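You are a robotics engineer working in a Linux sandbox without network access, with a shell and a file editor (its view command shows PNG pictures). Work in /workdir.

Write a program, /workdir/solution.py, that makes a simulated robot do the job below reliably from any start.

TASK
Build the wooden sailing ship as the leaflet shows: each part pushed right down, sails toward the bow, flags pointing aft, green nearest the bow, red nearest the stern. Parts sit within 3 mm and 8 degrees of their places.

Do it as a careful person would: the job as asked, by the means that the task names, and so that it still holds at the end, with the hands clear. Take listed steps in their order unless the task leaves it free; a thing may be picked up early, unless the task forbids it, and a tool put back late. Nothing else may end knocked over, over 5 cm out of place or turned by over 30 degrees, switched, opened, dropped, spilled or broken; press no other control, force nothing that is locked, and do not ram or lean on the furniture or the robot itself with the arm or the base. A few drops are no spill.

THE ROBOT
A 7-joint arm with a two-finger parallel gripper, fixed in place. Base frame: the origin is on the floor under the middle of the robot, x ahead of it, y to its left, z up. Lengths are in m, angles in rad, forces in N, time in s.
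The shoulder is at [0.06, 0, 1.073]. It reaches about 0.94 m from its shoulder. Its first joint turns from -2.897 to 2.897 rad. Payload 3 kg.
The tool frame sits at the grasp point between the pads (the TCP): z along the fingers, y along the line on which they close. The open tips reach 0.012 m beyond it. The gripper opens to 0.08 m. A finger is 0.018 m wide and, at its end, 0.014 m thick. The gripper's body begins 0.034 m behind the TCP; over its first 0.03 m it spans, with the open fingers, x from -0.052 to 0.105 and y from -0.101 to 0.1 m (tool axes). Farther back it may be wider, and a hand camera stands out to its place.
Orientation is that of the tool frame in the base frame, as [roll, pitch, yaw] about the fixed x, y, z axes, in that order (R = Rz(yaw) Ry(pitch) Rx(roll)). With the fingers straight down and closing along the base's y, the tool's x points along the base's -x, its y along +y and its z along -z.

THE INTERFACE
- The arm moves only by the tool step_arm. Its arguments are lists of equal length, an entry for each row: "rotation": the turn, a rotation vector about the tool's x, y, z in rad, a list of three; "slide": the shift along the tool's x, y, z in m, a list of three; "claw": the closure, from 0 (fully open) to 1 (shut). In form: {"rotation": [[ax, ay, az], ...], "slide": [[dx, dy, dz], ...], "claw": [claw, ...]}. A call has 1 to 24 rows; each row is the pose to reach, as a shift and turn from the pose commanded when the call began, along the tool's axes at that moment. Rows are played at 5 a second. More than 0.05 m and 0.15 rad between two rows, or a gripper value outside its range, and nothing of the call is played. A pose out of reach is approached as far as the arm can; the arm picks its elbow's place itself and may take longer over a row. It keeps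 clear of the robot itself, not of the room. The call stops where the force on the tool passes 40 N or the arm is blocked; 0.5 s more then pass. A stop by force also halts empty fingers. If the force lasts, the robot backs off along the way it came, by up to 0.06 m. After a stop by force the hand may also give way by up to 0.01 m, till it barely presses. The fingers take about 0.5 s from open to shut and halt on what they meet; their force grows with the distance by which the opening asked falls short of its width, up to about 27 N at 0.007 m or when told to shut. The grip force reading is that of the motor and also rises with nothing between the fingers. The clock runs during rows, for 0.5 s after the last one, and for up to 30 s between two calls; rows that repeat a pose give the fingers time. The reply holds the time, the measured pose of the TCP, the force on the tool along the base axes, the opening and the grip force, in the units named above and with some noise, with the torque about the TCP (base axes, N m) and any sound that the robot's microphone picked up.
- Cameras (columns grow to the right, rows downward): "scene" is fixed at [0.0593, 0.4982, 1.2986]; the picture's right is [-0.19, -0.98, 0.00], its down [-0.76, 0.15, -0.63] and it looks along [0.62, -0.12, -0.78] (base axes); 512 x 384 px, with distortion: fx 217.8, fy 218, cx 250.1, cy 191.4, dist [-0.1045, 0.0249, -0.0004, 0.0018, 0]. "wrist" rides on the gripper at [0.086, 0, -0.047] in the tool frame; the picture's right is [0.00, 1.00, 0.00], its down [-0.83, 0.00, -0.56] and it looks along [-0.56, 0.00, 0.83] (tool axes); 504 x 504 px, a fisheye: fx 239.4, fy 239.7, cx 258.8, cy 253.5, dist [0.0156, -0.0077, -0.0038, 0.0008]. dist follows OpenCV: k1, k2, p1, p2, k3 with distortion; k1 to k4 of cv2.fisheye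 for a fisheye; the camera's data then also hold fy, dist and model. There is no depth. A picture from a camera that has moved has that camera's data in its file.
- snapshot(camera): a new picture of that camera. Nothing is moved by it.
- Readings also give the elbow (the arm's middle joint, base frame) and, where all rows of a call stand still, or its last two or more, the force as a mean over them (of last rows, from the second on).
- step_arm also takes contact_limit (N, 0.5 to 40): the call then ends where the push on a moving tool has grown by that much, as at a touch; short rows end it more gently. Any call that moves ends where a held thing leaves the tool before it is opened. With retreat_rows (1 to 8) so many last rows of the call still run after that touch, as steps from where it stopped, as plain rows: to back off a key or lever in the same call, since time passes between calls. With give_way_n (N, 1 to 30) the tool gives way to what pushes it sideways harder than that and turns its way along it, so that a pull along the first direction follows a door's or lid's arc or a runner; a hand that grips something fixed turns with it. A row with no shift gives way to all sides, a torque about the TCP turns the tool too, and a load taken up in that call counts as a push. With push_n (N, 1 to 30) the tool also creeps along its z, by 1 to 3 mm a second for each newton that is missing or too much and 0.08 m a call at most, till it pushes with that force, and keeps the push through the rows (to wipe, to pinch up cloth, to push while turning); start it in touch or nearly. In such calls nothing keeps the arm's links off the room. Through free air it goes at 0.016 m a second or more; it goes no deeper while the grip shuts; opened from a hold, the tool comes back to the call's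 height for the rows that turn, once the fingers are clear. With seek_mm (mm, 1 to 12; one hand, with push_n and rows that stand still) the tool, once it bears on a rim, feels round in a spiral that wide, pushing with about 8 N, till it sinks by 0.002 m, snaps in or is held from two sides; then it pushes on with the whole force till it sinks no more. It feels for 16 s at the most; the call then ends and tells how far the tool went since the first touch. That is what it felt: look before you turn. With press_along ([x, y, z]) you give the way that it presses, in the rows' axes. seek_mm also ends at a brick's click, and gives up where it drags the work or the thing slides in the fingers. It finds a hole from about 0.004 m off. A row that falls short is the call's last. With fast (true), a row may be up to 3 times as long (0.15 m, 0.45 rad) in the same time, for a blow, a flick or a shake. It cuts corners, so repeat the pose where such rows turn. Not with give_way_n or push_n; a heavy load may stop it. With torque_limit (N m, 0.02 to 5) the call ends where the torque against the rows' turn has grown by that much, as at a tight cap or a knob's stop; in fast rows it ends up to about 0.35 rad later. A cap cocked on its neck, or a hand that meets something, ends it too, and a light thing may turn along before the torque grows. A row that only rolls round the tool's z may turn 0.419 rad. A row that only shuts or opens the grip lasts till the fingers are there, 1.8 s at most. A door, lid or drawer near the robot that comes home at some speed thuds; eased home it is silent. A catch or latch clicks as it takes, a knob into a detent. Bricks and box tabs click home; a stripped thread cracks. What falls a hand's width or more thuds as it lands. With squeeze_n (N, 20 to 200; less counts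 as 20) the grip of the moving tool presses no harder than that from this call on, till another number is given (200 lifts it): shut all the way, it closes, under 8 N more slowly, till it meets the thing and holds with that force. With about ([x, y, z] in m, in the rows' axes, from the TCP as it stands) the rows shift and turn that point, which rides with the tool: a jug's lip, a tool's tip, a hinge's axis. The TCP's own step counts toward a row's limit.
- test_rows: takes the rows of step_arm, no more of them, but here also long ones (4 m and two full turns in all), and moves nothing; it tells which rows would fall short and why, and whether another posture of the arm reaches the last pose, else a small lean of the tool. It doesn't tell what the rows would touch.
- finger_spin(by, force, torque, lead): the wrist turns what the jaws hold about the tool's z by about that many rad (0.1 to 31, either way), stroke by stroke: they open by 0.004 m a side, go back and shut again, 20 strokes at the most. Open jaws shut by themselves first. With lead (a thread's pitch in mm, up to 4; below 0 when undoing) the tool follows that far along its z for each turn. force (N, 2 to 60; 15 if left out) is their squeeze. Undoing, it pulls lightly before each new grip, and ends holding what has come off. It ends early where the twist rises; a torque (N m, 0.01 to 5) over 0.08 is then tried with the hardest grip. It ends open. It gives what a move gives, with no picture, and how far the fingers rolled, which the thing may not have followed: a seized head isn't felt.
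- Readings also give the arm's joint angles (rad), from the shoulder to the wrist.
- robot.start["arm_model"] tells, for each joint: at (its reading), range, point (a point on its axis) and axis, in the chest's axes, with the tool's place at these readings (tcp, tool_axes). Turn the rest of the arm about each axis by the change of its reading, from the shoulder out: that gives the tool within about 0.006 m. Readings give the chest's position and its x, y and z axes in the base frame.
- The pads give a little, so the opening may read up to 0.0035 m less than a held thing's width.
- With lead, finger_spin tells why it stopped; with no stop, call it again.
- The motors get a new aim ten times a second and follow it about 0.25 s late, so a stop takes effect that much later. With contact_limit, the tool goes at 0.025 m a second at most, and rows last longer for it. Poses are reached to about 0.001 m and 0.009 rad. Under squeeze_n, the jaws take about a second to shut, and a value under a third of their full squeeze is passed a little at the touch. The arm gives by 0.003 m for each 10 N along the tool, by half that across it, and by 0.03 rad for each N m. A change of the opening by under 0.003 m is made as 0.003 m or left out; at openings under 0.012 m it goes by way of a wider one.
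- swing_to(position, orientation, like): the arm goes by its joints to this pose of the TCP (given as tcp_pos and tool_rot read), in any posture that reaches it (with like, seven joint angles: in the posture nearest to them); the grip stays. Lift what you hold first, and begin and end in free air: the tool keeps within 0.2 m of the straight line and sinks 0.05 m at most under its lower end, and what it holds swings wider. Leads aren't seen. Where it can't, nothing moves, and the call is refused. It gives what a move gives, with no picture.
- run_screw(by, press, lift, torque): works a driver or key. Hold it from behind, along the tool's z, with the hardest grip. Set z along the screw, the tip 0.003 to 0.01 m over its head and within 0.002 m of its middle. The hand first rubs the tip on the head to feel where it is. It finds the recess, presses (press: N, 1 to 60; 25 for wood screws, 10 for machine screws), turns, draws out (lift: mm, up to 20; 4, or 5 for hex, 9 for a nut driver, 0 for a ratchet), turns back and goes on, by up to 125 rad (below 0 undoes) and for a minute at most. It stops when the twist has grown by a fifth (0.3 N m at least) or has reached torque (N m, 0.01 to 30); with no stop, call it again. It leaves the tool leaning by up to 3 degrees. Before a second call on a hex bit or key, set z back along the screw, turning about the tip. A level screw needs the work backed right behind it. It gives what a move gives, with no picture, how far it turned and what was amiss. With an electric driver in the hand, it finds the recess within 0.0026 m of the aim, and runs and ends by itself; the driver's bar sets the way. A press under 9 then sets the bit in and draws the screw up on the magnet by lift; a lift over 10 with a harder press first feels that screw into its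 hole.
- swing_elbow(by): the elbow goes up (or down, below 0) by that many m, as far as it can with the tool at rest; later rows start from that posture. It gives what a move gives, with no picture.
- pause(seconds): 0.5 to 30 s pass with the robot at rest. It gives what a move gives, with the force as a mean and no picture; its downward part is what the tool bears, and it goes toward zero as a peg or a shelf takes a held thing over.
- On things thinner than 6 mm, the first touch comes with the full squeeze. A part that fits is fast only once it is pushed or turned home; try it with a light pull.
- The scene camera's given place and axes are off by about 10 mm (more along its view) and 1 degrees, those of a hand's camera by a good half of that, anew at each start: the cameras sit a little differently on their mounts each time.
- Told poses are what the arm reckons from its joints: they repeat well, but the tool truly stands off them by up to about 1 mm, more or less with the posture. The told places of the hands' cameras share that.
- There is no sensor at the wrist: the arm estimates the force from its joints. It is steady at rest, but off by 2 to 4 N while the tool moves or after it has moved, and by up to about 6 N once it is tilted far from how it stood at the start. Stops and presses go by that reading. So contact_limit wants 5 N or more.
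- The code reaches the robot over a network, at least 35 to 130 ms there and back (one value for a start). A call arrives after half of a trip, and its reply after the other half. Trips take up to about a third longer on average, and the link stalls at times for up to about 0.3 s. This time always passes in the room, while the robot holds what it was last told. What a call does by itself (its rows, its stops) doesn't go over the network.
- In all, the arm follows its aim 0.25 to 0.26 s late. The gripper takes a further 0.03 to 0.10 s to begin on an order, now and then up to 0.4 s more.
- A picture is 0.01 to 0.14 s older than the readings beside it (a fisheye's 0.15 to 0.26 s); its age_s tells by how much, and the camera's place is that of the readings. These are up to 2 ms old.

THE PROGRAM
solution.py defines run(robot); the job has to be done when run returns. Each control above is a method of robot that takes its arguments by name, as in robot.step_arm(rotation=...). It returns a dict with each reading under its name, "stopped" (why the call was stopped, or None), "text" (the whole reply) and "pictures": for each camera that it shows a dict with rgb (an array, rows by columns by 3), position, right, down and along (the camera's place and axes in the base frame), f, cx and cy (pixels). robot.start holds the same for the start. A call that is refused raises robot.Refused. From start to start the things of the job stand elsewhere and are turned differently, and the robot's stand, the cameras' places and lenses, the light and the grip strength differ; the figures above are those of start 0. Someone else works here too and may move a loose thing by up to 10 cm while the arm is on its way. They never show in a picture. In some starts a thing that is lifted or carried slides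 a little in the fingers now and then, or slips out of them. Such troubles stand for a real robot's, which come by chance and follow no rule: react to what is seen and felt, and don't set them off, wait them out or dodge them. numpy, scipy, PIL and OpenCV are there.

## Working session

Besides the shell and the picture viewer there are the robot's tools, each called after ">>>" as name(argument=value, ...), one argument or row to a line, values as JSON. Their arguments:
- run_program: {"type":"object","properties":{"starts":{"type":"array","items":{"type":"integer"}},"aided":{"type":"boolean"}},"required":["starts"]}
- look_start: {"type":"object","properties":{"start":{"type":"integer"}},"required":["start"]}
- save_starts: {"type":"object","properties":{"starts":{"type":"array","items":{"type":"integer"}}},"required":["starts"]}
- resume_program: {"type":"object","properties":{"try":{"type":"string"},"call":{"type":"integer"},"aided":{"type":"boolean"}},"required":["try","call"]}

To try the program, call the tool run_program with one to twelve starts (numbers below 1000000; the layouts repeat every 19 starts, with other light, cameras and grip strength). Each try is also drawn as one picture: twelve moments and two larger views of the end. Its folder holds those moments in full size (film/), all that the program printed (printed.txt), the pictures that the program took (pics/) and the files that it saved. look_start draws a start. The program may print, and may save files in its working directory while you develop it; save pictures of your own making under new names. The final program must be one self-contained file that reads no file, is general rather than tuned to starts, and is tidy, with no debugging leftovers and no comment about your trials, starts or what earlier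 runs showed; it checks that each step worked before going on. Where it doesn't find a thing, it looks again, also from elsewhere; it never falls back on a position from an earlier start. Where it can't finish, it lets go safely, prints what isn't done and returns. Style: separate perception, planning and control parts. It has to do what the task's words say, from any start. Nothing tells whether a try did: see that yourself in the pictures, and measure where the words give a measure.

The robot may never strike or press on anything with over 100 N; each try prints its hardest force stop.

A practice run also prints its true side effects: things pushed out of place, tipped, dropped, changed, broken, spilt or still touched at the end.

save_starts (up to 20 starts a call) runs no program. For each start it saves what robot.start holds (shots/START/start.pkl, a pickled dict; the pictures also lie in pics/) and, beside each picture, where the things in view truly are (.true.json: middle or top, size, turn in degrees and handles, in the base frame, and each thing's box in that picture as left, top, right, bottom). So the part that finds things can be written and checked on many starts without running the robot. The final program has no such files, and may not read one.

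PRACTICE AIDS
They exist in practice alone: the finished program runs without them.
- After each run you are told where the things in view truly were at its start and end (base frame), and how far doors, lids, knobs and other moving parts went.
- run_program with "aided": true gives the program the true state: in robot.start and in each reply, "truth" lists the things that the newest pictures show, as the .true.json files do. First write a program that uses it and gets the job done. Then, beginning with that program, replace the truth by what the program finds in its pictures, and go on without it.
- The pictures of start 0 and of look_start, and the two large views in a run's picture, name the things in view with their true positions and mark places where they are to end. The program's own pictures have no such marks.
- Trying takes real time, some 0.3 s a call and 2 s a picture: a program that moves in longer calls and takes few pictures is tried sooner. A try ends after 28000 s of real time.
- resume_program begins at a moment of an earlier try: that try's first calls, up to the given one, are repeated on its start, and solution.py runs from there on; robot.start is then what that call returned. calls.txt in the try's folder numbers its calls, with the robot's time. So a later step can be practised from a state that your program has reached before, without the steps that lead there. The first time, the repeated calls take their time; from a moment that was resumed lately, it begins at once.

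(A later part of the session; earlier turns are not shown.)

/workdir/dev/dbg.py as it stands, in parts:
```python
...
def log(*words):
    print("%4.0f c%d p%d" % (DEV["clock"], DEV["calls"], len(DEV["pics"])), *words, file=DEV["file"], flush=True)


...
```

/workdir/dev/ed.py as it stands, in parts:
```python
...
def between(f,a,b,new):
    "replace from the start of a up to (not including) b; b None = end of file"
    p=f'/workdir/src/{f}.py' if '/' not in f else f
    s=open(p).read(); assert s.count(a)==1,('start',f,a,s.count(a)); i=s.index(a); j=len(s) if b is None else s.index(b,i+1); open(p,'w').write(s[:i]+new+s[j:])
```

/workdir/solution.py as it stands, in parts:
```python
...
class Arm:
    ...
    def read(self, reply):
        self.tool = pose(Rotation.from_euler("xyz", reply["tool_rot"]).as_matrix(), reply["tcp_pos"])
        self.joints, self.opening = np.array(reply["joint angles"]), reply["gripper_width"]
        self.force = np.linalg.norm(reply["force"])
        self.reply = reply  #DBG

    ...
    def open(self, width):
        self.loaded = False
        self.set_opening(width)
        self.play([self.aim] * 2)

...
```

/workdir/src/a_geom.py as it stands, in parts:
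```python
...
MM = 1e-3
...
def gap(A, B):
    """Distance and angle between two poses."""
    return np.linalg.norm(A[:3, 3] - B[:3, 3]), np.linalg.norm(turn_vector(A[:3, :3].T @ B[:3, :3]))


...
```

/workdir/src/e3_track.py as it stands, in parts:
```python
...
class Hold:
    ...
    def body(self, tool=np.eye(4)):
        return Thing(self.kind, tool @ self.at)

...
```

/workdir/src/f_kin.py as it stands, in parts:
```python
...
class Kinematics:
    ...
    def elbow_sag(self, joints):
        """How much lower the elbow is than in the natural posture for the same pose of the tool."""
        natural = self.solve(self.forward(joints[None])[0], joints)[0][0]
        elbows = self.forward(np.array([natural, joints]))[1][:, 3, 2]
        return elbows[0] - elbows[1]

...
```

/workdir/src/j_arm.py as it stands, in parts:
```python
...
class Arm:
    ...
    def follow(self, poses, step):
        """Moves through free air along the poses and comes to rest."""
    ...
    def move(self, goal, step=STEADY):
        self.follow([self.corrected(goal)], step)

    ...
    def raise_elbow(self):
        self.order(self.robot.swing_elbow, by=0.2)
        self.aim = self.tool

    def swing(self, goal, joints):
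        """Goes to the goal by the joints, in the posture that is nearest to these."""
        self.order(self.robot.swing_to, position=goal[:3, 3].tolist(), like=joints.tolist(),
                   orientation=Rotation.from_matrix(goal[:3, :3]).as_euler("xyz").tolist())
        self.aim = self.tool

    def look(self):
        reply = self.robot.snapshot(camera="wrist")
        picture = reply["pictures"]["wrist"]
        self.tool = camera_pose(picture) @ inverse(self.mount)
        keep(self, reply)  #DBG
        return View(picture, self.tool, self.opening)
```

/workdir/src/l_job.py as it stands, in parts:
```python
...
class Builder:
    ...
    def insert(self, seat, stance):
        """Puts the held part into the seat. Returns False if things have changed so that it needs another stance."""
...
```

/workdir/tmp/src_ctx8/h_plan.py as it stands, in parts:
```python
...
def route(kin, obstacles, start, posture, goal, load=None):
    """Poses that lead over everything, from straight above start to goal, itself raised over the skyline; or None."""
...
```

```bash
cd /workdir && cat src/h_plan.py src/f_kin.py
```

```text
# =============================================================================
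# Planning: keeping clear of things
# =============================================================================

class Scene:
    """What is known of the things on the bench."""

    def __init__(self):
        self.bench = self.hull = None
        self.fixtures, self.loose, self.seated = [], [], {}
        self.ever_filled = set()  # seats
        self.clutter = np.zeros((0, 3))
        self.failures = []  # poses of the tool in which something went wrong
        self.detours = collections.Counter()  # how often a part of each kind was put down since one was seated
        self.caution = 1.0  # the share of the usual least room that the hand has to keep

    @property
    def ship(self):
        return [self.hull, *self.seated.values()] if self.hull else []

    @property
    def things(self):
        return self.ship + self.fixtures + self.loose

    def add(self, things):
        for thing in things:
            (self.loose if thing.kind in PARTS else self.fixtures).append(thing)
            self.clutter = self.clutter[thing.clearance(self.clutter) > 12 * MM]

    def remove(self, thing):
        (self.loose if thing.kind in PARTS else self.fixtures).remove(thing)

    def fill(self, seat, part):
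        self.seated[seat] = part
        self.ever_filled.add(seat)
        self.detours[part.kind] = 0

    def as_seated(self, seats):
        """The parts as they would sit in those of the seats that are empty."""
        return [Thing(seat.kind, self.hull.pose @ seat.poses[0]) for seat in seats if seat not in self.seated]

    def unseat(self, seat):
        """Takes back the part in the seat and those on top of it."""
        self.seated.pop(seat, None)
        for other in [other for other in self.seated if other.base is seat]:
            self.unseat(other)

    def lacking(self):
        return collections.Counter({kind: kind.count for kind in RACKS + PARTS}) - collections.Counter(t.kind for t in self.things)

    def move_ship(self, hull_pose):
        change = hull_pose @ inverse(self.hull.pose)
        for thing in self.ship:
            thing.pose = change @ thing.pose

    def obstacles(self, without=(), more=()):
        return Obstacles([thing for thing in self.things + list(more) if thing not in without], self)


class Obstacles:
    """Points on everything that the robot has to keep clear of."""

    CELL, CORNER = 5 * MM, np.array([-1.0, -1.0])

    def __init__(self, bodies, scene):
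        self.failures, self.caution = scene.failures, scene.caution
        self.points = np.concatenate([apply(body.pose, body.shape.rough) for body in bodies] + [scene.clutter]).astype(np.float32)

    def near(self, point, radius):
        return self.points[np.sum(np.square(self.points[:, :2] - point[:2]), 1) < radius ** 2]

    def mistrust(self, tool):
        """A cost for poses like those in which something went wrong."""
        return sum(2.0 for other in self.failures for apart, angle in [gap(tool, other)] if apart < 15 * MM and angle < 20 * DEG)

    def cells(self, points):
        return tuple(np.moveaxis(((points[..., :2] - self.CORNER) / self.CELL).astype(int).clip(0, 499), -1, 0))

    def tree(self):
        return cKDTree(self.points)

    def link_room(self, links):
        """The share of room that the arm keeps, for each row of balls on its links."""
        return (self.tree.query(links, distance_upper_bound=0.12)[0].min(1) - LINK_RADIUS - 0.008 * self.caution) / 0.035

    def heights(self):
        heights = np.full((500, 500), BENCH_Z, np.float32)
        np.maximum.at(heights, self.cells(self.points), self.points[:, 2])
        return heights

    def floor_plan(self, height):
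        """For each cell, how far it is to anything that stands higher than this."""
        return ndimage.distance_transform_edt(self.heights < BENCH_Z + height) * self.CELL

    def skyline(self):
        """The height above which it is safe to travel."""
        return cv2.dilate(self.heights, cv2.getStructuringElement(cv2.MORPH_ELLIPSE, (11, 11))) + 0.022

    def needed_lift(self, tools, links, load=None):
        """How far each of the tool's poses has to be raised to be above the skyline; load is given in the tool's frame."""
        points = HAND_OUTLINE if load is None else np.r_[HAND_OUTLINE, apply(load.pose, load.shape.rough[::5])]
        ring = np.array([LINK_RADIUS * share * level(angle) - LINK_RADIUS * np.sqrt(1 - share ** 2) * EZ
                         for share in (0.45, 0.95) for angle in np.arange(0, 360, 30) * DEG])
        points = np.concatenate([spread_over(tools, points), (links[:, :, None] + ring).reshape(len(links), -1, 3)], 1)
        return np.maximum((self.skyline[self.cells(points)] - points[..., 2]).max(1), 0)


LINK_RADIUS = 0.065
HAND_OUTLINE = np.concatenate([PALM.rough[PALM.rough[:, 2] > -0.11][::2], PALM.corners,
                               np.mgrid[-10:11:20, -54:55:18, 10:11].reshape(3, -1).T * MM])
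RISE = np.array([0, 8, 18, 30, 48, 72, 100, 135, 175, 220]) * MM
BACK_OFF = 30 * MM


def room_share(shape, points, least, plenty):
    """1 where the points stay plenty away from the shape, falling to 0 where they come as near as least."""
    for axis in (2, 0, 1):
        points = points[np.abs(points[:, axis] - shape.middle[axis]) < shape.size[axis] / 2 + plenty]
    return min(1, (shape.clearance(points).min() - least) / (plenty - least)) if len(points) else 1


def hand_room(points, width, shifts, caution=1.0, own=False):
    """The share of room that the hand keeps from points in the tool's frame, when it is shifted in these ways."""
    least = 1
    for shift in shifts:
        moved = points - shift.astype(np.float32)
        jaws = moved[np.abs(moved[:, 0]) < 17 * MM]
        outside = np.abs(jaws[:, 1]) - width / 2
        jaws[:, 1] = outside - (PAD_GAP if own else outside.clip(0, PAD_GAP))
        least = min(least, room_share(FINGER, jaws, *((1.4 * MM, 3 * MM) if own else (1.8 * MM * caution, 4.5 * MM))),
                    room_share(PALM, moved, *((3 * MM, 6 * MM) if own else (4 * MM * caution, 14 * MM))))
        if least <= 0:
            break
    return least


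class Stance:
    """How the hand stands at a part. It comes and goes along way, and straight up from there."""

    def __init__(self, grasp, tool, joints, way, cost):
        self.grasp, self.tool, self.joints, self.way, self.cost = grasp, tool, joints, way, cost
        self.width, self.part = grasp.widths[0], tool @ inverse(grasp.poses[0])


class Site:
    """The stances at a part, for each of the grasps with the part at each of the poses; they are worked out on demand."""

    def __init__(self, kin, kind, poses, grasps, obstacles):
        self.kin, self.kind, self.grasps, self.obstacles = kin, kind, grasps, obstacles
        self.tools = np.array(poses)[:, None] @ grasps.poses
        self.bounds = posture_cost(self.tools, grasps.widths)
        self.points = [obstacles.near(apply(at, kind.shape.middle), 0.24 + kind.shape.radius) for at in poses]
        self.stances = {}

    def costs(self, picks):
        """The costs of the stances for these grasps, a row for each of the part's poses."""
        keys = list(itertools.product(range(len(self.tools)), picks))
        self.work_out([key for key in keys if key not in self.stances and np.isfinite(self.bounds[key])])
        return np.reshape([self.stances[key].cost if self.stances.get(key) else np.inf for key in keys], (len(self.tools), -1))

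    def stance(self, k):
        """The best stance for a grasp, or None."""
        return self.stances.get((self.costs([k]).argmin(), k))

    def work_out(self, keys):
        self.stances.update(dict.fromkeys(keys))
        free = [(key, room, way) for key in keys for room, way in [self.hand_way(*key)] if room > 0]
        if not free:
            return
        tools = np.array([self.tools[key] for key, _, _ in free])
        joints, reached = self.kin.solve(tools)
        raised, reached_too = self.kin.solve(tools + 0.06 * np.outer((0, 0, 1, 0), (0, 0, 0, 1)), joints, steps=8)
        strains = np.maximum(self.kin.strain(joints), self.kin.strain(raised))
        link_rooms = self.obstacles.link_room(self.kin.links(joints))
        for n, (key, room, way) in enumerate(free):
            if reached[n] and reached_too[n] and link_rooms[n] > 0:
                cost = self.bounds[key] + strains[n] + 2.5 * (1 - min(room, link_rooms[n])) ** 2 + self.obstacles.mistrust(tools[n])
                self.stances[key] = Stance(self.grasps.only([key[1]]), tools[n], joints[n], way, cost)

    def hand_way(self, place, k):
        """The share of room that the hand has as it comes and goes, and the way that it takes."""
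        tool, width, points = self.tools[place, k], self.grasps.widths[k], self.points[place]
        up = tool[2, :3]
        points = apply(inverse(tool).astype(np.float32), points[points[:, 2] > hand_bottom(tool, width) - 0.02])
        room = hand_room(points, width, np.outer(RISE, up), self.obstacles.caution)
        if room > 0 and width > 0 and up[2] > -0.999:
            own = apply(inverse(self.grasps.poses[k]), self.kind.shape.rough)
            if hand_room(own, width, np.outer(RISE[1:6], up), own=True) < 0.3:
                shifts = np.r_[np.outer((0.3, 0.65), -BACK_OFF * EZ), np.outer(RISE, up) - BACK_OFF * EZ]
                room = min(room, hand_room(points, width, shifts, self.obstacles.caution), hand_room(own, width, shifts[2:8], own=True))
                return room, -BACK_OFF * tool[:3, 2]
        return room, np.zeros(3)


def cheapest(bounds, costs, limit=np.inf):
    """The index with the least cost, and that cost. bounds are lower bounds, by which most costs need not be worked out."""
    best, order, size = None, np.argsort(bounds), 12
    while len(order := order[bounds[order] < limit - 0.05]):
        values = costs(order[:size], limit)
        if values.min() < limit:
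            best, limit = order[values.argmin()], values.min()
        order, size = order[size:], min(2 * size, 300)
    return best, limit


def best_pick(site, onward=0.0, then=None, limit=np.inf):
    """The best stance to take a part in, and the whole cost with what follows: a cost for each grasp, or a site."""
    def costs(picks, limit):
        values = given[picks] + site.costs(picks).min(0)
        if then is not None:
            hopeful = values + following[picks] < limit
            values[hopeful] += then.costs(picks[hopeful]).min(0)
            values[~hopeful] = np.inf
        return values

    given, following = site.grasps.costs + onward, 0 if then is None else then.bounds.min(0)
    k, cost = cheapest(given + site.bounds.min(0) + following, costs, limit)
    return (None, np.inf) if k is None else (site.stance(k), cost)


def route(kin, obstacles, start, posture, goal, load=None):
    """Poses that lead over everything, from straight above start to goal, itself raised over the skyline; or None."""
    ends, joints = np.array([start, goal]), np.array([posture, kin.solve([goal])[0][0]])
    ends[:, 2, 3] += obstacles.needed_lift(ends, kin.links(joints), load)
    joints, reached = kin.solve(ends, joints, margin=0.05, steps=10)
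    if not reached[1]:
        return None
    joints = np.linspace(*joints, 50)
    tools = kin.forward(joints)[0]
    tools[[0, -1]] = ends
    for _ in range(2):
        heights = tools[:, 2, 3] + obstacles.needed_lift(tools, kin.links(joints), load)
        for _ in range(1500):
            heights[1:-1] = np.maximum(heights[1:-1], (heights[:-2] + heights[2:]) / 2)
        tools[:, 2, 3] = heights
        joints, reached = kin.solve(tools, joints, margin=0.05, steps=6)
        reached[[0, -1]] = True
        tools[~reached] = kin.forward(joints)[0][~reached]
    return tools


# =============================================================================
# Planning: the arm's postures
# =============================================================================

class Kinematics:
    """Forward and inverse kinematics of the arm, for many poses at once."""

    def __init__(self, start):
        model = start["arm_model"]
        chest = pose(np.array(start["chest axes"]).T, start["chest position"])
        self.zero = np.array(model["at"])
        self.low, self.high = np.array(model["range"]).T
        self.low[3] = max(self.low[3], 0.55)  # the elbow is straight a little below this
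        self.points = apply(chest, model["point"])
        self.axes = unit(np.array(model["axis"]) @ chest[:3, :3].T)
        axes = Rotation.from_matrix(np.array(model["tool_axes"]).T).as_matrix()
        self.tool = chest @ pose(axes, model["tcp"])
        self.shoulder = self.points[0]

    def forward(self, joints):
        """Tool poses, and the points and axes of the joints, for rows of joint angles."""
        count = len(joints)
        R, t = np.tile(np.eye(3), (count, 1, 1)), np.zeros((count, 3))
        points, axes = np.empty((count, 7, 3)), np.empty((count, 7, 3))
        for j in range(7):
            points[:, j], axes[:, j] = R @ self.points[j] + t, R @ self.axes[j]
            K = np.cross(np.eye(3), self.axes[j])
            angle = (joints[:, j] - self.zero[j])[:, None, None]
            R = R @ (np.eye(3) + np.sin(angle) * K + (1 - np.cos(angle)) * (K @ K))
            t = points[:, j] - R @ self.points[j]
        tools = np.tile(np.eye(4), (count, 1, 1))
        tools[:, :3, :3], tools[:, :3, 3] = R @ self.tool[:3, :3], R @ self.tool[:3, 3] + t
        return tools, points, axes

    def links(self, joints):
        """Middles of balls that cover the wrist and the forearm, which bulges out along the sixth joint's axis."""
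        _, points, axes = self.forward(joints)
        elbow, wrist, last = points[:, 3], points[:, 4], points[:, 6]
        forearm = [wrist + share * (elbow - wrist) + bulge * axes[:, 5]
                   for share, bulge in ((0, 0), (0, 0.065), (0.17, 0.055), (0.34, 0.045), (0.52, 0.015), (0.7, 0), (0.9, 0))]
        return np.stack([last, (last + wrist) / 2, *forearm], 1)

    def strain(self, joints):
        """A cost for postures near the ends of the joints' ranges, with the arm stretched or with the elbow far out to the side."""
        spare = np.minimum(joints - self.low, self.high - joints)
        return 2 * (ramp(spare.clip(0), 0.35, 0).sum(1) + ramp(np.abs(joints[:, 2] * np.sin(joints[:, 1])), 0.25, 0.6))

    def elbow_sag(self, joints):
        """How much lower the elbow is than in the natural posture for the same pose of the tool."""
        natural = self.solve(self.forward(joints[None])[0], joints)[0][0]
        elbows = self.forward(np.array([natural, joints]))[1][:, 3, 2]
        return elbows[0] - elbows[1]

    def natural(self, targets):
        """A rough elbow-up posture for each target."""
        wrist = targets[:, :3, 3] - 0.2 * targets[:, :3, 2] - self.shoulder
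        azimuth = np.arctan2(wrist[:, 1], wrist[:, 0])
        joints = np.tile([0.0, 0.3, 0.0, 1.8, 0.0, 1.2, 0.0], (len(targets), 1))
        R = targets[:, :3, :3]
        yaw = np.arctan2(-R[:, 1, 0] - R[:, 0, 1], R[:, 1, 1] - R[:, 0, 0])
        middle = (self.low[6] + self.high[6]) / 2
        joints[:, 0] = azimuth
        joints[:, 6] = (azimuth - yaw - middle + np.pi) % (2 * np.pi) - np.pi + middle
        return joints

    def solve(self, targets, seeds=None, margin=0.1, steps=32):
        """Joint angles for the targets, and whether each is reached with that margin to the joints' ends."""
        targets = np.asarray(targets)
        rest = self.natural(targets)
        low, high = self.low + margin, self.high - margin
        q = np.clip(rest if seeds is None else np.broadcast_to(seeds, rest.shape), low, high)
        for step in range(steps + 1):
            tools, points, axes = self.forward(q)
            spin = turn_vector(targets[:, :3, :3] @ tools[:, :3, :3].transpose(0, 2, 1))
            error = np.concatenate([targets[:, :3, 3] - tools[:, :3, 3], 0.3 * spin], 1)
            if step == steps:
                break
            J = np.concatenate([np.cross(axes, tools[:, None, :3, 3] - points), 0.3 * axes], 2).transpose(0, 2, 1)
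            wish = np.zeros_like(q)
            if step < steps - 10:
                wish[:, 2] = -0.2 * q[:, 2]
                wish += np.maximum(low + 0.3 - q, 0) * 0.4 - np.maximum(q - high + 0.3, 0) * 0.4
            free = np.ones_like(q)
            for _ in range(2):
                Jf = J * free[:, None]
                rhs = error - (Jf @ wish[..., None])[..., 0]
                gain = np.linalg.solve(Jf @ Jf.transpose(0, 2, 1) + 3e-4 * np.eye(6), rhs[..., None])
                move = (Jf.transpose(0, 2, 1) @ gain)[..., 0] + wish * free
                free = free * ~(((q <= low) & (move < 0)) | ((q >= high) & (move > 0)))
            move *= np.minimum(1, 0.4 / (np.abs(move).max(1, keepdims=True) + 1e-9))
            q = np.clip(q + move, low, high)
        return q, np.linalg.norm(error, axis=1) < 1.5 * MM
```

```bash
cd /workdir && python - <<'E'
import sys; sys.path.insert(0,'dev')
from ed import *
between('src/k_look.py','        for last_try in (False, True):\n            poses = route','    def look(self):','''        for _ in range(3):
            poses = route(self.kin, obstacles, arm.aim, arm.joints, goal, self.hold and self.hold.body())
            if poses is None:
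                return False
            try:
                if gap(poses[0], arm.aim)[0] > 2 * MM:
                    arm.move(poses[0])
                if self.kin.elbow_sag(arm.joints) > 0.02:
                    log("  elbow", arm.joints)  #DBG
                    arm.raise_elbow()
                arm.follow(poses, arm.FAST)
                return True
            except FellShort:
                log("  untangle", arm.joints)  #DBG
                arm.raise_elbow()
        return False

''')
between('src/j_arm.py','    def swing(self, goal, joints):','    def look(self):','')
E
cat dev/ed.py; sed -n 1,45p src/k_look.py; sed -n 125,145p src/j_arm.py; cat dev/m_sails.py
```

```text
def sub(f,a,b,n=1):
    p=f'/workdir/src/{f}.py' if '/' not in f else f
    s=open(p).read(); assert s.count(a)>=1,('missing',f,a[:80]); assert n!=1 or s.count(a)==1,('many',f,a[:80],s.count(a)); open(p,'w').write(s.replace(a,b))
def between(f,a,b,new):
    "replace from the start of a up to (not including) b; b None = end of file"
    p=f'/workdir/src/{f}.py' if '/' not in f else f
    s=open(p).read(); assert s.count(a)==1,('start',f,a,s.count(a)); i=s.index(a); j=len(s) if b is None else s.index(b,i+1); open(p,'w').write(s[:i]+new+s[j:])


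# =============================================================================
# Control: going places and looking
# =============================================================================

class Scout:
    """Takes the hand over the things on the bench, and keeps the scene up to date with what the camera shows."""

    def __init__(self, arm, kin, scene):
        self.arm, self.kin, self.scene = arm, kin, scene
        self.rng = np.random.default_rng(0)
        self.hold = None
        self.suspects = []  # places near which a thing has gone missing

    def travel(self, goal):
        """Takes the hand to the goal, or as near above it as is safe; tells whether that is within reach."""
        arm, obstacles = self.arm, self.scene.obstacles(more=self.scene.as_seated(self.scene.ever_filled))
        for _ in range(3):
            poses = route(self.kin, obstacles, arm.aim, arm.joints, goal, self.hold and self.hold.body())
            if poses is None:
                return False
            try:
                if gap(poses[0], arm.aim)[0] > 2 * MM:
                    arm.move(poses[0])
                if self.kin.elbow_sag(arm.joints) > 0.02:
                    log("  elbow", arm.joints)  #DBG
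                    arm.raise_elbow()
                arm.follow(poses, arm.FAST)
                return True
            except FellShort:
                log("  untangle", arm.joints)  #DBG
                arm.raise_elbow()
        return False

    def look(self):
        view = self.arm.look()
        if self.hold:
            self.hold.follow(view)
        return view

    def tour(self, goals):
        return [self.look() for goal in goals if self.travel(goal)]

    def camera_at(self, eye, yaw, dip):
        self.loaded = False
        self.set_opening(width)
        self.play([self.aim] * 2)

    def shut(self):
        self.set_opening(0)
        self.play([self.aim] * 3)

    def raise_elbow(self):
        self.order(self.robot.swing_elbow, by=0.2)
        self.aim = self.tool

    def look(self):
        reply = self.robot.snapshot(camera="wrist")
        picture = reply["pictures"]["wrist"]
        self.tool = camera_pose(picture) @ inverse(self.mount)
        keep(self, reply)  #DBG
        return View(picture, self.tool, self.opening)


def build_sails(self):
    scout, sc = self.scout, self.scene
    if not resume(self):
        scout.survey()
    done = []
    self.insert = lambda seat, stance: (_ for _ in ()).throw(Trouble("would insert now"))
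    for _ in range(14):
        try:
            checkpoint(self)
            bad = [t for t in sc.loose if t.kind in SAILS and not (t.pose[2, 0] > 0 and t.pose[2, 2] > 0.5) and t.pose[2, 2] < 0.8 and t not in done]
            if scout.hold:
                self.lay_down()
            elif scout.suspects:
                scout.search_suspects()
            elif bad:
                seat = [s for seats in STEPS for s in seats if s.kind is bad[0].kind][1]
                move = self.planner.move_toward([seat]) if not DEV.update(only=bad[0]) else None
                if not move.thing or move.direct:
                    log("DONE" if move.thing else "NOMOVE", desc(bad[0]), move.cost)
                    done.append(bad[0])
                else:
                    self.make(move)
            else:
                return
        except Trouble as trouble:
            log("TROUBLE", trouble)
            self.recover()


Builder.build = build_sails
```

```bash
cd /workdir && LIMIT=70 python dev/build.py && python -c "import ast;ast.parse(open('solution.py').read())" && tail -30 solution.py | head -5
```

```text
2857 lines
    sc.bench, sc.hull, sc.failures = s["bench"], Thing(HULL, s["hull"]), s["failures"]
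    sc.add([Thing(kinds[n], p) for n, p in s["things"]])
    sc.clutter = s["clutter"]
    sc.seated.update({seat: Thing(seat.kind, s["seated"][seat.name]) for seats in STEPS for seat in seats if seat.name in s["seated"]})
    sc.ever_filled.update(sc.seated)
```

>>> run_program(
  starts=[115,116,126,129,131,130,121,123],
  aided=true,
)

```text
start 115: the program ran to its end; ended at 1981 s after 1397 calls; force stops 0; side effects: none; picture: runs/024_start115/film.png
truly, at the start (base frame, m): ship hull middle [0.352, 0.564, 0.791], turned -38.0 degrees; ship cabin middle [0.155, 0.529, 0.759], turned -160.0 degrees; ship helm middle [-0.086, 0.754, 0.759], turned -3.0 degrees; lifeboat middle [0.446, 0.303, 0.748], turned -44.0 degrees; model cannon middle [0.242, 0.325, 0.751], turned 34.0 degrees; model cannon middle [0.199, 0.419, 0.751], turned -173.0 degrees; short mast middle [0.099, 0.82, 0.803], turned -44.0 degrees; large sail middle [-0.008, 0.708, 0.772], turned -91.0 degrees; topmast middle [0.649, 0.345, 0.783], turned -65.0 degrees; small sail middle [0.298, 0.239, 0.748], turned -165.0 degrees; red flag middle [0.378, 0.358, 0.758], turned 28.0 degrees; long mast middle [0.063, 0.854, 0.813], turned -44.0 degrees; large sail middle [-0.011, 0.645, 0.784], turned -43.0 degrees; topmast middle [0.344, 0.412, 0.783], turned -94.0 degrees; small sail middle [0.453, 0.207, 0.779], turned -42.0 degrees; yellow flag middle [0.288, 0.356, 0.758], turned 148.0 degrees
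truly, at the end (base frame, m): ship hull middle [0.352, 0.564, 0.791], turned -38.0 degrees; ship cabin middle [0.212, 0.675, 0.829], turned -38.0 degrees; ship helm middle [0.222, 0.667, 0.859], turned -38.0 degrees; lifeboat middle [0.295, 0.609, 0.818], turned 142.0 degrees; model cannon middle [0.391, 0.569, 0.821], turned 142.0 degrees; model cannon middle [0.356, 0.525, 0.821], turned -38.0 degrees; short mast middle [0.259, 0.638, 0.851], turned 52.0 degrees; large sail middle [0.262, 0.636, 0.866], turned -39.0 degrees; topmast middle [0.411, 0.517, 0.936], turned 142.0 degrees; small sail middle [0.261, 0.636, 0.946], turned -38.0 degrees; red flag middle [0.251, 0.644, 0.986], turned -38.0 degrees; long mast middle [0.333, 0.579, 0.861], turned -38.0 degrees; large sail middle [0.414, 0.515, 0.866], turned -38.0 degrees; topmast middle [0.259, 0.638, 0.936], turned -128.0 degrees; small sail middle [0.414, 0.515, 0.946], turned -38.0 degrees; yellow flag middle [0.325, 0.585, 1.006], turned -38.0 degrees
The ship is built.

start 116: the program ran to its end; ended at 3247 s after 1914 calls; force stops 0; side effects: none; picture: runs/024_start116/film.png
truly, at the start (base frame, m): ship hull middle [0.427, 0.492, 0.791], turned -45.0 degrees; ship cabin middle [0.19, 0.432, 0.759], turned 163.0 degrees; ship helm middle [0.514, 0.605, 0.759], turned 90.0 degrees; lifeboat middle [0.37, 0.381, 0.748], turned 141.0 degrees; model cannon middle [0.337, 0.305, 0.751], turned -113.0 degrees; model cannon middle [0.451, 0.261, 0.751], turned -170.0 degrees; short mast middle [0.226, 0.766, 0.803], turned -68.0 degrees; large sail middle [0.069, 0.694, 0.784], turned -55.0 degrees; topmast middle [0.659, 0.459, 0.783], turned 115.0 degrees; small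 sail middle [0.358, 0.196, 0.761], turned 110.0 degrees; red flag middle [0.409, 0.304, 0.758], turned -11.0 degrees; long mast middle [0.207, 0.813, 0.813], turned -68.0 degrees; large sail middle [0.1, 0.649, 0.784], turned -55.0 degrees; topmast middle [0.702, 0.29, 0.783], turned 83.0 degrees; small sail middle [0.517, 0.147, 0.779], turned -34.0 degrees; yellow flag middle [0.208, 0.566, 0.758], turned -90.0 degrees
truly, at the end (base frame, m): ship hull middle [0.427, 0.492, 0.791], turned -45.0 degrees; ship cabin middle [0.301, 0.618, 0.829], turned -45.0 degrees; ship helm middle [0.31, 0.609, 0.859], turned 135.0 degrees; lifeboat middle [0.376, 0.543, 0.818], turned 135.0 degrees; model cannon middle [0.427, 0.452, 0.821], turned -45.0 degrees; short mast middle [0.343, 0.576, 0.851], turned -45.0 degrees; large sail middle [0.483, 0.436, 0.866], turned -45.0 degrees; topmast middle [0.481, 0.438, 0.936], turned -135.0 degrees; small sail middle [0.205, 0.482, 0.761], turned -66.0 degrees; red flag middle [0.409, 0.304, 0.758], turned -11.0 degrees; long mast middle [0.41, 0.509, 0.861], turned 45.0 degrees; large sail middle [0.413, 0.506, 0.886], turned -45.0 degrees; topmast middle [0.41, 0.509, 0.956], turned 135.0 degrees; small sail middle [0.483, 0.435, 0.946], turned -45.0 degrees; yellow flag middle [0.213, 0.571, 0.758], turned -92.0 degrees; short mast middle [0.48, 0.438, 0.851], turned -45.0 degrees
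Stopped, as the practice time is over.
Not fitted: small sail in the middle, small sail at the stern, green flag, yellow flag, red flag

start 126: the program ran to its end; ended at 3214 s after 1977 calls; force stops 0; side effects: none; picture: runs/024_start126/film.png
truly, at the start (base frame, m): ship hull middle [0.52, 0.542, 0.791], turned -51.0 degrees; ship cabin middle [0.312, 0.493, 0.759], turned 47.0 degrees; ship helm middle [0.22, 0.476, 0.759], turned 28.0 degrees; lifeboat middle [0.241, 0.652, 0.748], turned 175.0 degrees; model cannon middle [0.501, 0.157, 0.751], turned -49.0 degrees; model cannon middle [0.493, 0.424, 0.751], turned -180.0 degrees; short mast middle [0.312, 0.791, 0.803], turned -33.0 degrees; large sail middle [0.109, 0.762, 0.766], turned 151.0 degrees; topmast middle [0.712, 0.357, 0.783], turned 4.0 degrees; small sail middle [0.488, 0.247, 0.748], turned 107.0 degrees; red flag middle [0.411, 0.471, 0.758], turned -135.0 degrees; long mast middle [0.27, 0.819, 0.813], turned -33.0 degrees; large sail middle [0.156, 0.63, 0.784], turned -35.0 degrees; topmast middle [0.561, 0.094, 0.783], turned -135.0 degrees; small sail middle [0.614, 0.171, 0.779], turned -45.0 degrees; yellow flag middle [0.286, 0.427, 0.758], turned -164.0 degrees
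truly, at the end (base frame, m): ship hull middle [0.52, 0.542, 0.791], turned -51.0 degrees; ship cabin middle [0.408, 0.681, 0.829], turned -51.0 degrees; ship helm middle [0.415, 0.672, 0.859], turned 129.0 degrees; lifeboat middle [0.475, 0.598, 0.818], turned 129.0 degrees; model cannon middle [0.515, 0.503, 0.821], turned -51.0 degrees; model cannon middle [0.559, 0.539, 0.821], turned 130.0 degrees; short mast middle [0.445, 0.635, 0.851], turned -142.0 degrees; large sail middle [0.276, 0.718, 0.766], turned 80.0 degrees; topmast middle [0.712, 0.357, 0.783], turned 4.0 degrees; small sail middle [0.488, 0.247, 0.748], turned 107.0 degrees; red flag middle [0.411, 0.471, 0.758], turned -135.0 degrees; long mast middle [0.505, 0.561, 0.861], turned -51.0 degrees; large sail middle [0.57, 0.48, 0.866], turned -51.0 degrees; topmast middle [0.561, 0.094, 0.783], turned -135.0 degrees; small sail middle [0.614, 0.171, 0.779], turned -45.0 degrees; yellow flag middle [0.285, 0.428, 0.758], turned -156.0 degrees
Stopped, as the practice time is over.
Not fitted: large sail at the stern, topmast at the bow, topmast in the middle, topmast at the stern, small sail at the bow, small sail in the middle, small sail at the stern, green flag, yellow flag, red flag

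start 129: the program ran to its end; ended at 3308 s after 2093 calls; force stops 0; side effects: none; picture: runs/024_start129/film.png
truly, at the start (base frame, m): ship hull middle [0.453, 0.409, 0.791], turned -45.0 degrees; ship cabin middle [0.164, 0.444, 0.759], turned 102.0 degrees; ship helm middle [0.424, 0.257, 0.759], turned 114.0 degrees; lifeboat middle [0.245, 0.318, 0.748], turned -148.0 degrees; model cannon middle [0.476, 0.241, 0.751], turned 54.0 degrees; model cannon middle [0.676, 0.226, 0.751], turned -169.0 degrees; short mast middle [0.268, 0.671, 0.803], turned -72.0 degrees; large sail middle [0.132, 0.689, 0.766], turned -167.0 degrees; topmast middle [0.378, 0.303, 0.783], turned -143.0 degrees; small sail middle [0.365, 0.159, 0.761], turned 103.0 degrees; red flag middle [0.398, 0.353, 0.758], turned -50.0 degrees; long mast middle [0.253, 0.718, 0.813], turned -72.0 degrees; large sail middle [0.042, 0.531, 0.784], turned -27.0 degrees; topmast middle [0.616, 0.406, 0.783], turned -153.0 degrees; small sail middle [0.554, 0.086, 0.779], turned -33.0 degrees; yellow flag middle [0.237, 0.486, 0.758], turned -130.0 degrees
truly, at the end (base frame, m): ship hull middle [0.453, 0.409, 0.791], turned -45.0 degrees; ship cabin middle [0.327, 0.536, 0.829], turned -45.0 degrees; ship helm middle [0.335, 0.527, 0.859], turned -46.0 degrees; lifeboat middle [0.402, 0.461, 0.818], turned 135.0 degrees; model cannon middle [0.492, 0.41, 0.821], turned 135.0 degrees; model cannon middle [0.452, 0.37, 0.821], turned -45.0 degrees; short mast middle [0.368, 0.494, 0.851], turned -135.0 degrees; large sail middle [0.151, 0.661, 0.766], turned 50.0 degrees; topmast middle [0.203, 0.413, 0.783], turned -90.0 degrees; small sail middle [0.365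, 0.159, 0.761], turned 103.0 degrees; red flag middle [0.287, 0.312, 0.758], turned 87.0 degrees; long mast middle [0.435, 0.427, 0.861], turned -135.0 degrees; large sail middle [0.509, 0.353, 0.866], turned -45.0 degrees; topmast middle [0.616, 0.406, 0.783], turned -153.0 degrees; small sail middle [0.554, 0.086, 0.779], turned -33.0 degrees; yellow flag middle [0.237, 0.486, 0.758], turned -130.0 degrees
Stopped, as the practice time is over.
Not fitted: large sail at the stern, topmast at the bow, topmast in the middle, topmast at the stern, small sail at the bow, small sail in the middle, small sail at the stern, green flag, yellow flag, red flag

start 131: the program ran to its end; ended at 3179 s after 1864 calls; force stops 0; side effects: none; picture: runs/024_start131/film.png
truly, at the start (base frame, m): ship hull middle [0.504, 0.514, 0.791], turned -44.0 degrees; ship cabin middle [0.232, 0.437, 0.759], turned 2.0 degrees; ship helm middle [0.485, 0.296, 0.759], turned -143.0 degrees; lifeboat middle [0.148, 0.534, 0.748], turned 33.0 degrees; model cannon middle [0.426, 0.389, 0.751], turned 21.0 degrees; model cannon middle [0.763, 0.378, 0.751], turned 154.0 degrees; short mast middle [0.291, 0.786, 0.803], turned -52.0 degrees; large sail middle [0.165, 0.71, 0.747], turned 127.0 degrees; topmast middle [0.671, 0.247, 0.783], turned 148.0 degrees; small sail middle [0.545, 0.312, 0.748], turned 47.0 degrees; red flag middle [0.389, 0.276, 0.758], turned 114.0 degrees; long mast middle [0.26, 0.825, 0.813], turned -52.0 degrees; large sail middle [0.188, 0.608, 0.784], turned -30.0 degrees; topmast middle [0.853, 0.367, 0.783], turned -136.0 degrees; small sail middle [0.517, 0.16, 0.761], turned 42.0 degrees; yellow flag middle [0.325, 0.412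, 0.758], turned 156.0 degrees
truly, at the end (base frame, m): ship hull middle [0.505, 0.514, 0.791], turned -44.0 degrees; ship cabin middle [0.377, 0.638, 0.829], turned -44.0 degrees; ship helm middle [0.386, 0.63, 0.859], turned 136.0 degrees; lifeboat middle [0.453, 0.564, 0.818], turned 136.0 degrees; model cannon middle [0.544, 0.515, 0.821], turned 136.0 degrees; model cannon middle [0.505, 0.475, 0.821], turned -43.0 degrees; large sail middle [0.421, 0.595, 0.866], turned -43.0 degrees; topmast middle [0.56, 0.462, 0.936], turned -44.0 degrees; small sail middle [0.49, 0.529, 0.966], turned -46.0 degrees; red flag middle [0.389, 0.276, 0.758], turned 114.0 degrees; long mast middle [0.488, 0.531, 0.861], turned -44.0 degrees; large sail middle [0.49, 0.529, 0.886], turned -44.0 degrees; topmast middle [0.419, 0.597, 0.936], turned -134.0 degrees; small sail middle [0.417, 0.358, 0.761], turned 119.0 degrees; yellow flag middle [0.325, 0.412, 0.758], turned 156.0 degrees; short mast middle [0.559, 0.462, 0.851], turned 46.0 degrees
Stopped, as the practice time is over.
Not fitted: small sail at the stern, green flag, yellow flag, red flag

start 130: the program ran to its end; ended at 1242 s after 880 calls; force stops 0; side effects: none; picture: runs/024_start130/film.png
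truly, at the start (base frame, m): ship hull middle [0.628, 0.434, 0.791], turned -37.0 degrees; ship cabin middle [0.476, 0.689, 0.759], turned 78.0 degrees; ship helm middle [0.462, 0.243, 0.759], turned -53.0 degrees; lifeboat middle [0.431, 0.35, 0.748], turned 111.0 degrees; model cannon middle [0.349, 0.396, 0.751], turned -2.0 degrees; model cannon middle [0.317, 0.366, 0.751], turned -125.0 degrees; short mast middle [0.316, 0.698, 0.803], turned -35.0 degrees; large sail middle [0.137, 0.666, 0.784], turned -34.0 degrees; topmast middle [0.495, 0.305, 0.783], turned 49.0 degrees; small sail middle [0.629, 0.24, 0.761], turned -63.0 degrees; red flag middle [0.608, 0.305, 0.758], turned -57.0 degrees; long mast middle [0.275, 0.727, 0.813], turned -35.0 degrees; large sail middle [0.182, 0.635, 0.784], turned -34.0 degrees; topmast middle [0.832, 0.209, 0.783], turned 177.0 degrees; small sail middle [0.675, 0.154, 0.779], turned -63.0 degrees; yellow flag middle [0.426, 0.469, 0.758], turned 12.0 degrees
truly, at the end (base frame, m): ship hull middle [0.628, 0.434, 0.791], turned -37.0 degrees; ship cabin middle [0.486, 0.541, 0.829], turned -37.0 degrees; ship helm middle [0.496, 0.534, 0.859], turned -37.0 degrees; lifeboat middle [0.57, 0.477, 0.818], turned -37.0 degrees; model cannon middle [0.634, 0.395, 0.821], turned -37.0 degrees; model cannon middle [0.667, 0.439, 0.821], turned 143.0 degrees; short mast middle [0.533, 0.506, 0.851], turned 143.0 degrees; large sail middle [0.692, 0.386, 0.866], turned -38.0 degrees; topmast middle [0.689, 0.388, 0.936], turned 53.0 degrees; small sail middle [0.536, 0.504, 0.946], turned -36.0 degrees; red flag middle [0.526, 0.512, 0.986], turned -37.0 degrees; long mast middle [0.609, 0.448, 0.861], turned -127.0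 degrees; large sail middle [0.612, 0.446, 0.886], turned -37.0 degrees; topmast middle [0.533, 0.506, 0.936], turned 53.0 degrees; small sail middle [0.692, 0.386, 0.946], turned -37.0 degrees; yellow flag middle [0.601, 0.454, 1.006], turned -37.0 degrees
The ship is built.

start 121: the program ran to its end; ended at 1442 s after 1069 calls; force stops 0; side effects: none; picture: runs/024_start121/film.png
truly, at the start (base frame, m): ship hull middle [0.534, 0.456, 0.791], turned -45.0 degrees; ship cabin middle [0.649, 0.482, 0.759], turned -47.0 degrees; ship helm middle [0.439, 0.223, 0.759], turned -164.0 degrees; lifeboat middle [0.457, 0.306, 0.748], turned 174.0 degrees; model cannon middle [0.814, 0.445, 0.751], turned 141.0 degrees; model cannon middle [0.375, 0.357, 0.751], turned -177.0 degrees; short mast middle [0.315, 0.728, 0.803], turned -59.0 degrees; large sail middle [0.192, 0.636, 0.784], turned -61.0 degrees; topmast middle [0.603, 0.079, 0.783], turned -131.0 degrees; small sail middle [0.572, 0.205, 0.754], turned -154.0 degrees; red flag middle [0.599, 0.286, 0.758], turned 119.0 degrees; long mast middle [0.289, 0.771, 0.813], turned -59.0 degrees; large sail middle [0.218, 0.588, 0.784], turned -61.0 degrees; topmast middle [0.765, 0.284, 0.783], turned 162.0 degrees; small sail middle [0.649, 0.147, 0.779], turned -53.0 degrees; yellow flag middle [0.386, 0.458, 0.758], turned -30.0 degrees
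truly, at the end (base frame, m): ship hull middle [0.534, 0.456, 0.791], turned -44.0 degrees; ship cabin middle [0.407, 0.581, 0.829], turned -44.0 degrees; ship helm middle [0.416, 0.573, 0.859], turned -44.0 degrees; lifeboat middle [0.482, 0.507, 0.818], turned -44.0 degrees; short mast middle [0.449, 0.54, 0.851], turned 135.0 degrees; large sail middle [0.519, 0.471, 0.886], turned -44.0 degrees; topmast middle [0.449, 0.54, 0.936], turned 135.0 degrees; small sail middle [0.452, 0.538, 0.946], turned -45.0 degrees; red flag middle [0.442, 0.547, 0.986], turned -44.0 degrees; long mast middle [0.517, 0.474, 0.861], turned -134.0 degrees; large sail middle [0.591, 0.401, 0.866], turned -44.0 degrees; topmast middle [0.588, 0.403, 0.936], turned 46.0 degrees; small sail middle [0.591, 0.401, 0.946], turned -43.0 degrees; yellow flag middle [0.51, 0.48, 1.006], turned -43.0 degrees; short mast middle [0.588, 0.404, 0.851], turned -44.0 degrees; large sail middle [0.452, 0.537, 0.866], turned -45.0 degrees
The ship is built.

start 123: the program ran to its end; ended at 1268 s after 915 calls; force stops 0; side effects: none; picture: runs/024_start123/film.png
truly, at the start (base frame, m): ship hull middle [0.467, 0.549, 0.791], turned 146.0 degrees; ship cabin middle [0.176, 0.455, 0.759], turned -58.0 degrees; ship helm middle [0.285, 0.566, 0.759], turned 21.0 degrees; lifeboat middle [0.266, 0.335, 0.748], turned 73.0 degrees; model cannon middle [0.52, 0.306, 0.751], turned 93.0 degrees; model cannon middle [0.354, 0.223, 0.751], turned 113.0 degrees; short mast middle [0.197, 0.8, 0.803], turned -75.0 degrees; large sail middle [-0.008, 0.661, 0.761], turned 173.0 degrees; topmast middle [0.325, 0.494, 0.783], turned 12.0 degrees; small sail middle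 [0.42, 0.231, 0.748], turned -111.0 degrees; red flag middle [0.324, 0.292, 0.758], turned -81.0 degrees; long mast middle [0.185, 0.848, 0.813], turned -75.0 degrees; large sail middle [0.088, 0.678, 0.784], turned -34.0 degrees; topmast middle [0.468, 0.129, 0.783], turned -122.0 degrees; small sail middle [0.61, 0.254, 0.748], turned -129.0 degrees; yellow flag middle [0.244, 0.496, 0.758], turned -64.0 degrees
truly, at the end (base frame, m): ship hull middle [0.467, 0.549, 0.791], turned 146.0 degrees; ship cabin middle [0.614, 0.448, 0.829], turned 146.0 degrees; ship helm middle [0.604, 0.455, 0.859], turned -35.0 degrees; lifeboat middle [0.527, 0.508, 0.818], turned 146.0 degrees; model cannon middle [0.428, 0.541, 0.821], turned -35.0 degrees; model cannon middle [0.46, 0.587, 0.821], turned 146.0 degrees; large sail middle [0.563, 0.484, 0.866], turned 145.0 degrees; topmast middle [0.566, 0.481, 0.936], turned 145.0 degrees; small sail middle [0.485, 0.538, 0.966], turned 145.0 degrees; red flag middle [0.574, 0.476, 0.986], turned 145.0 degrees; large sail middle [0.402, 0.594, 0.866], turned 146.0 degrees; topmast middle [0.405, 0.591, 0.936], turned 56.0 degrees; small sail middle [0.402, 0.594, 0.946], turned 146.0 degrees; yellow flag middle [0.495, 0.53, 1.006], turned 145.0 degrees; short mast middle [0.405, 0.591, 0.851], turned -34.0 degrees; large sail middle [0.484, 0.537, 0.886], turned 145.0 degrees
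The ship is built.
```

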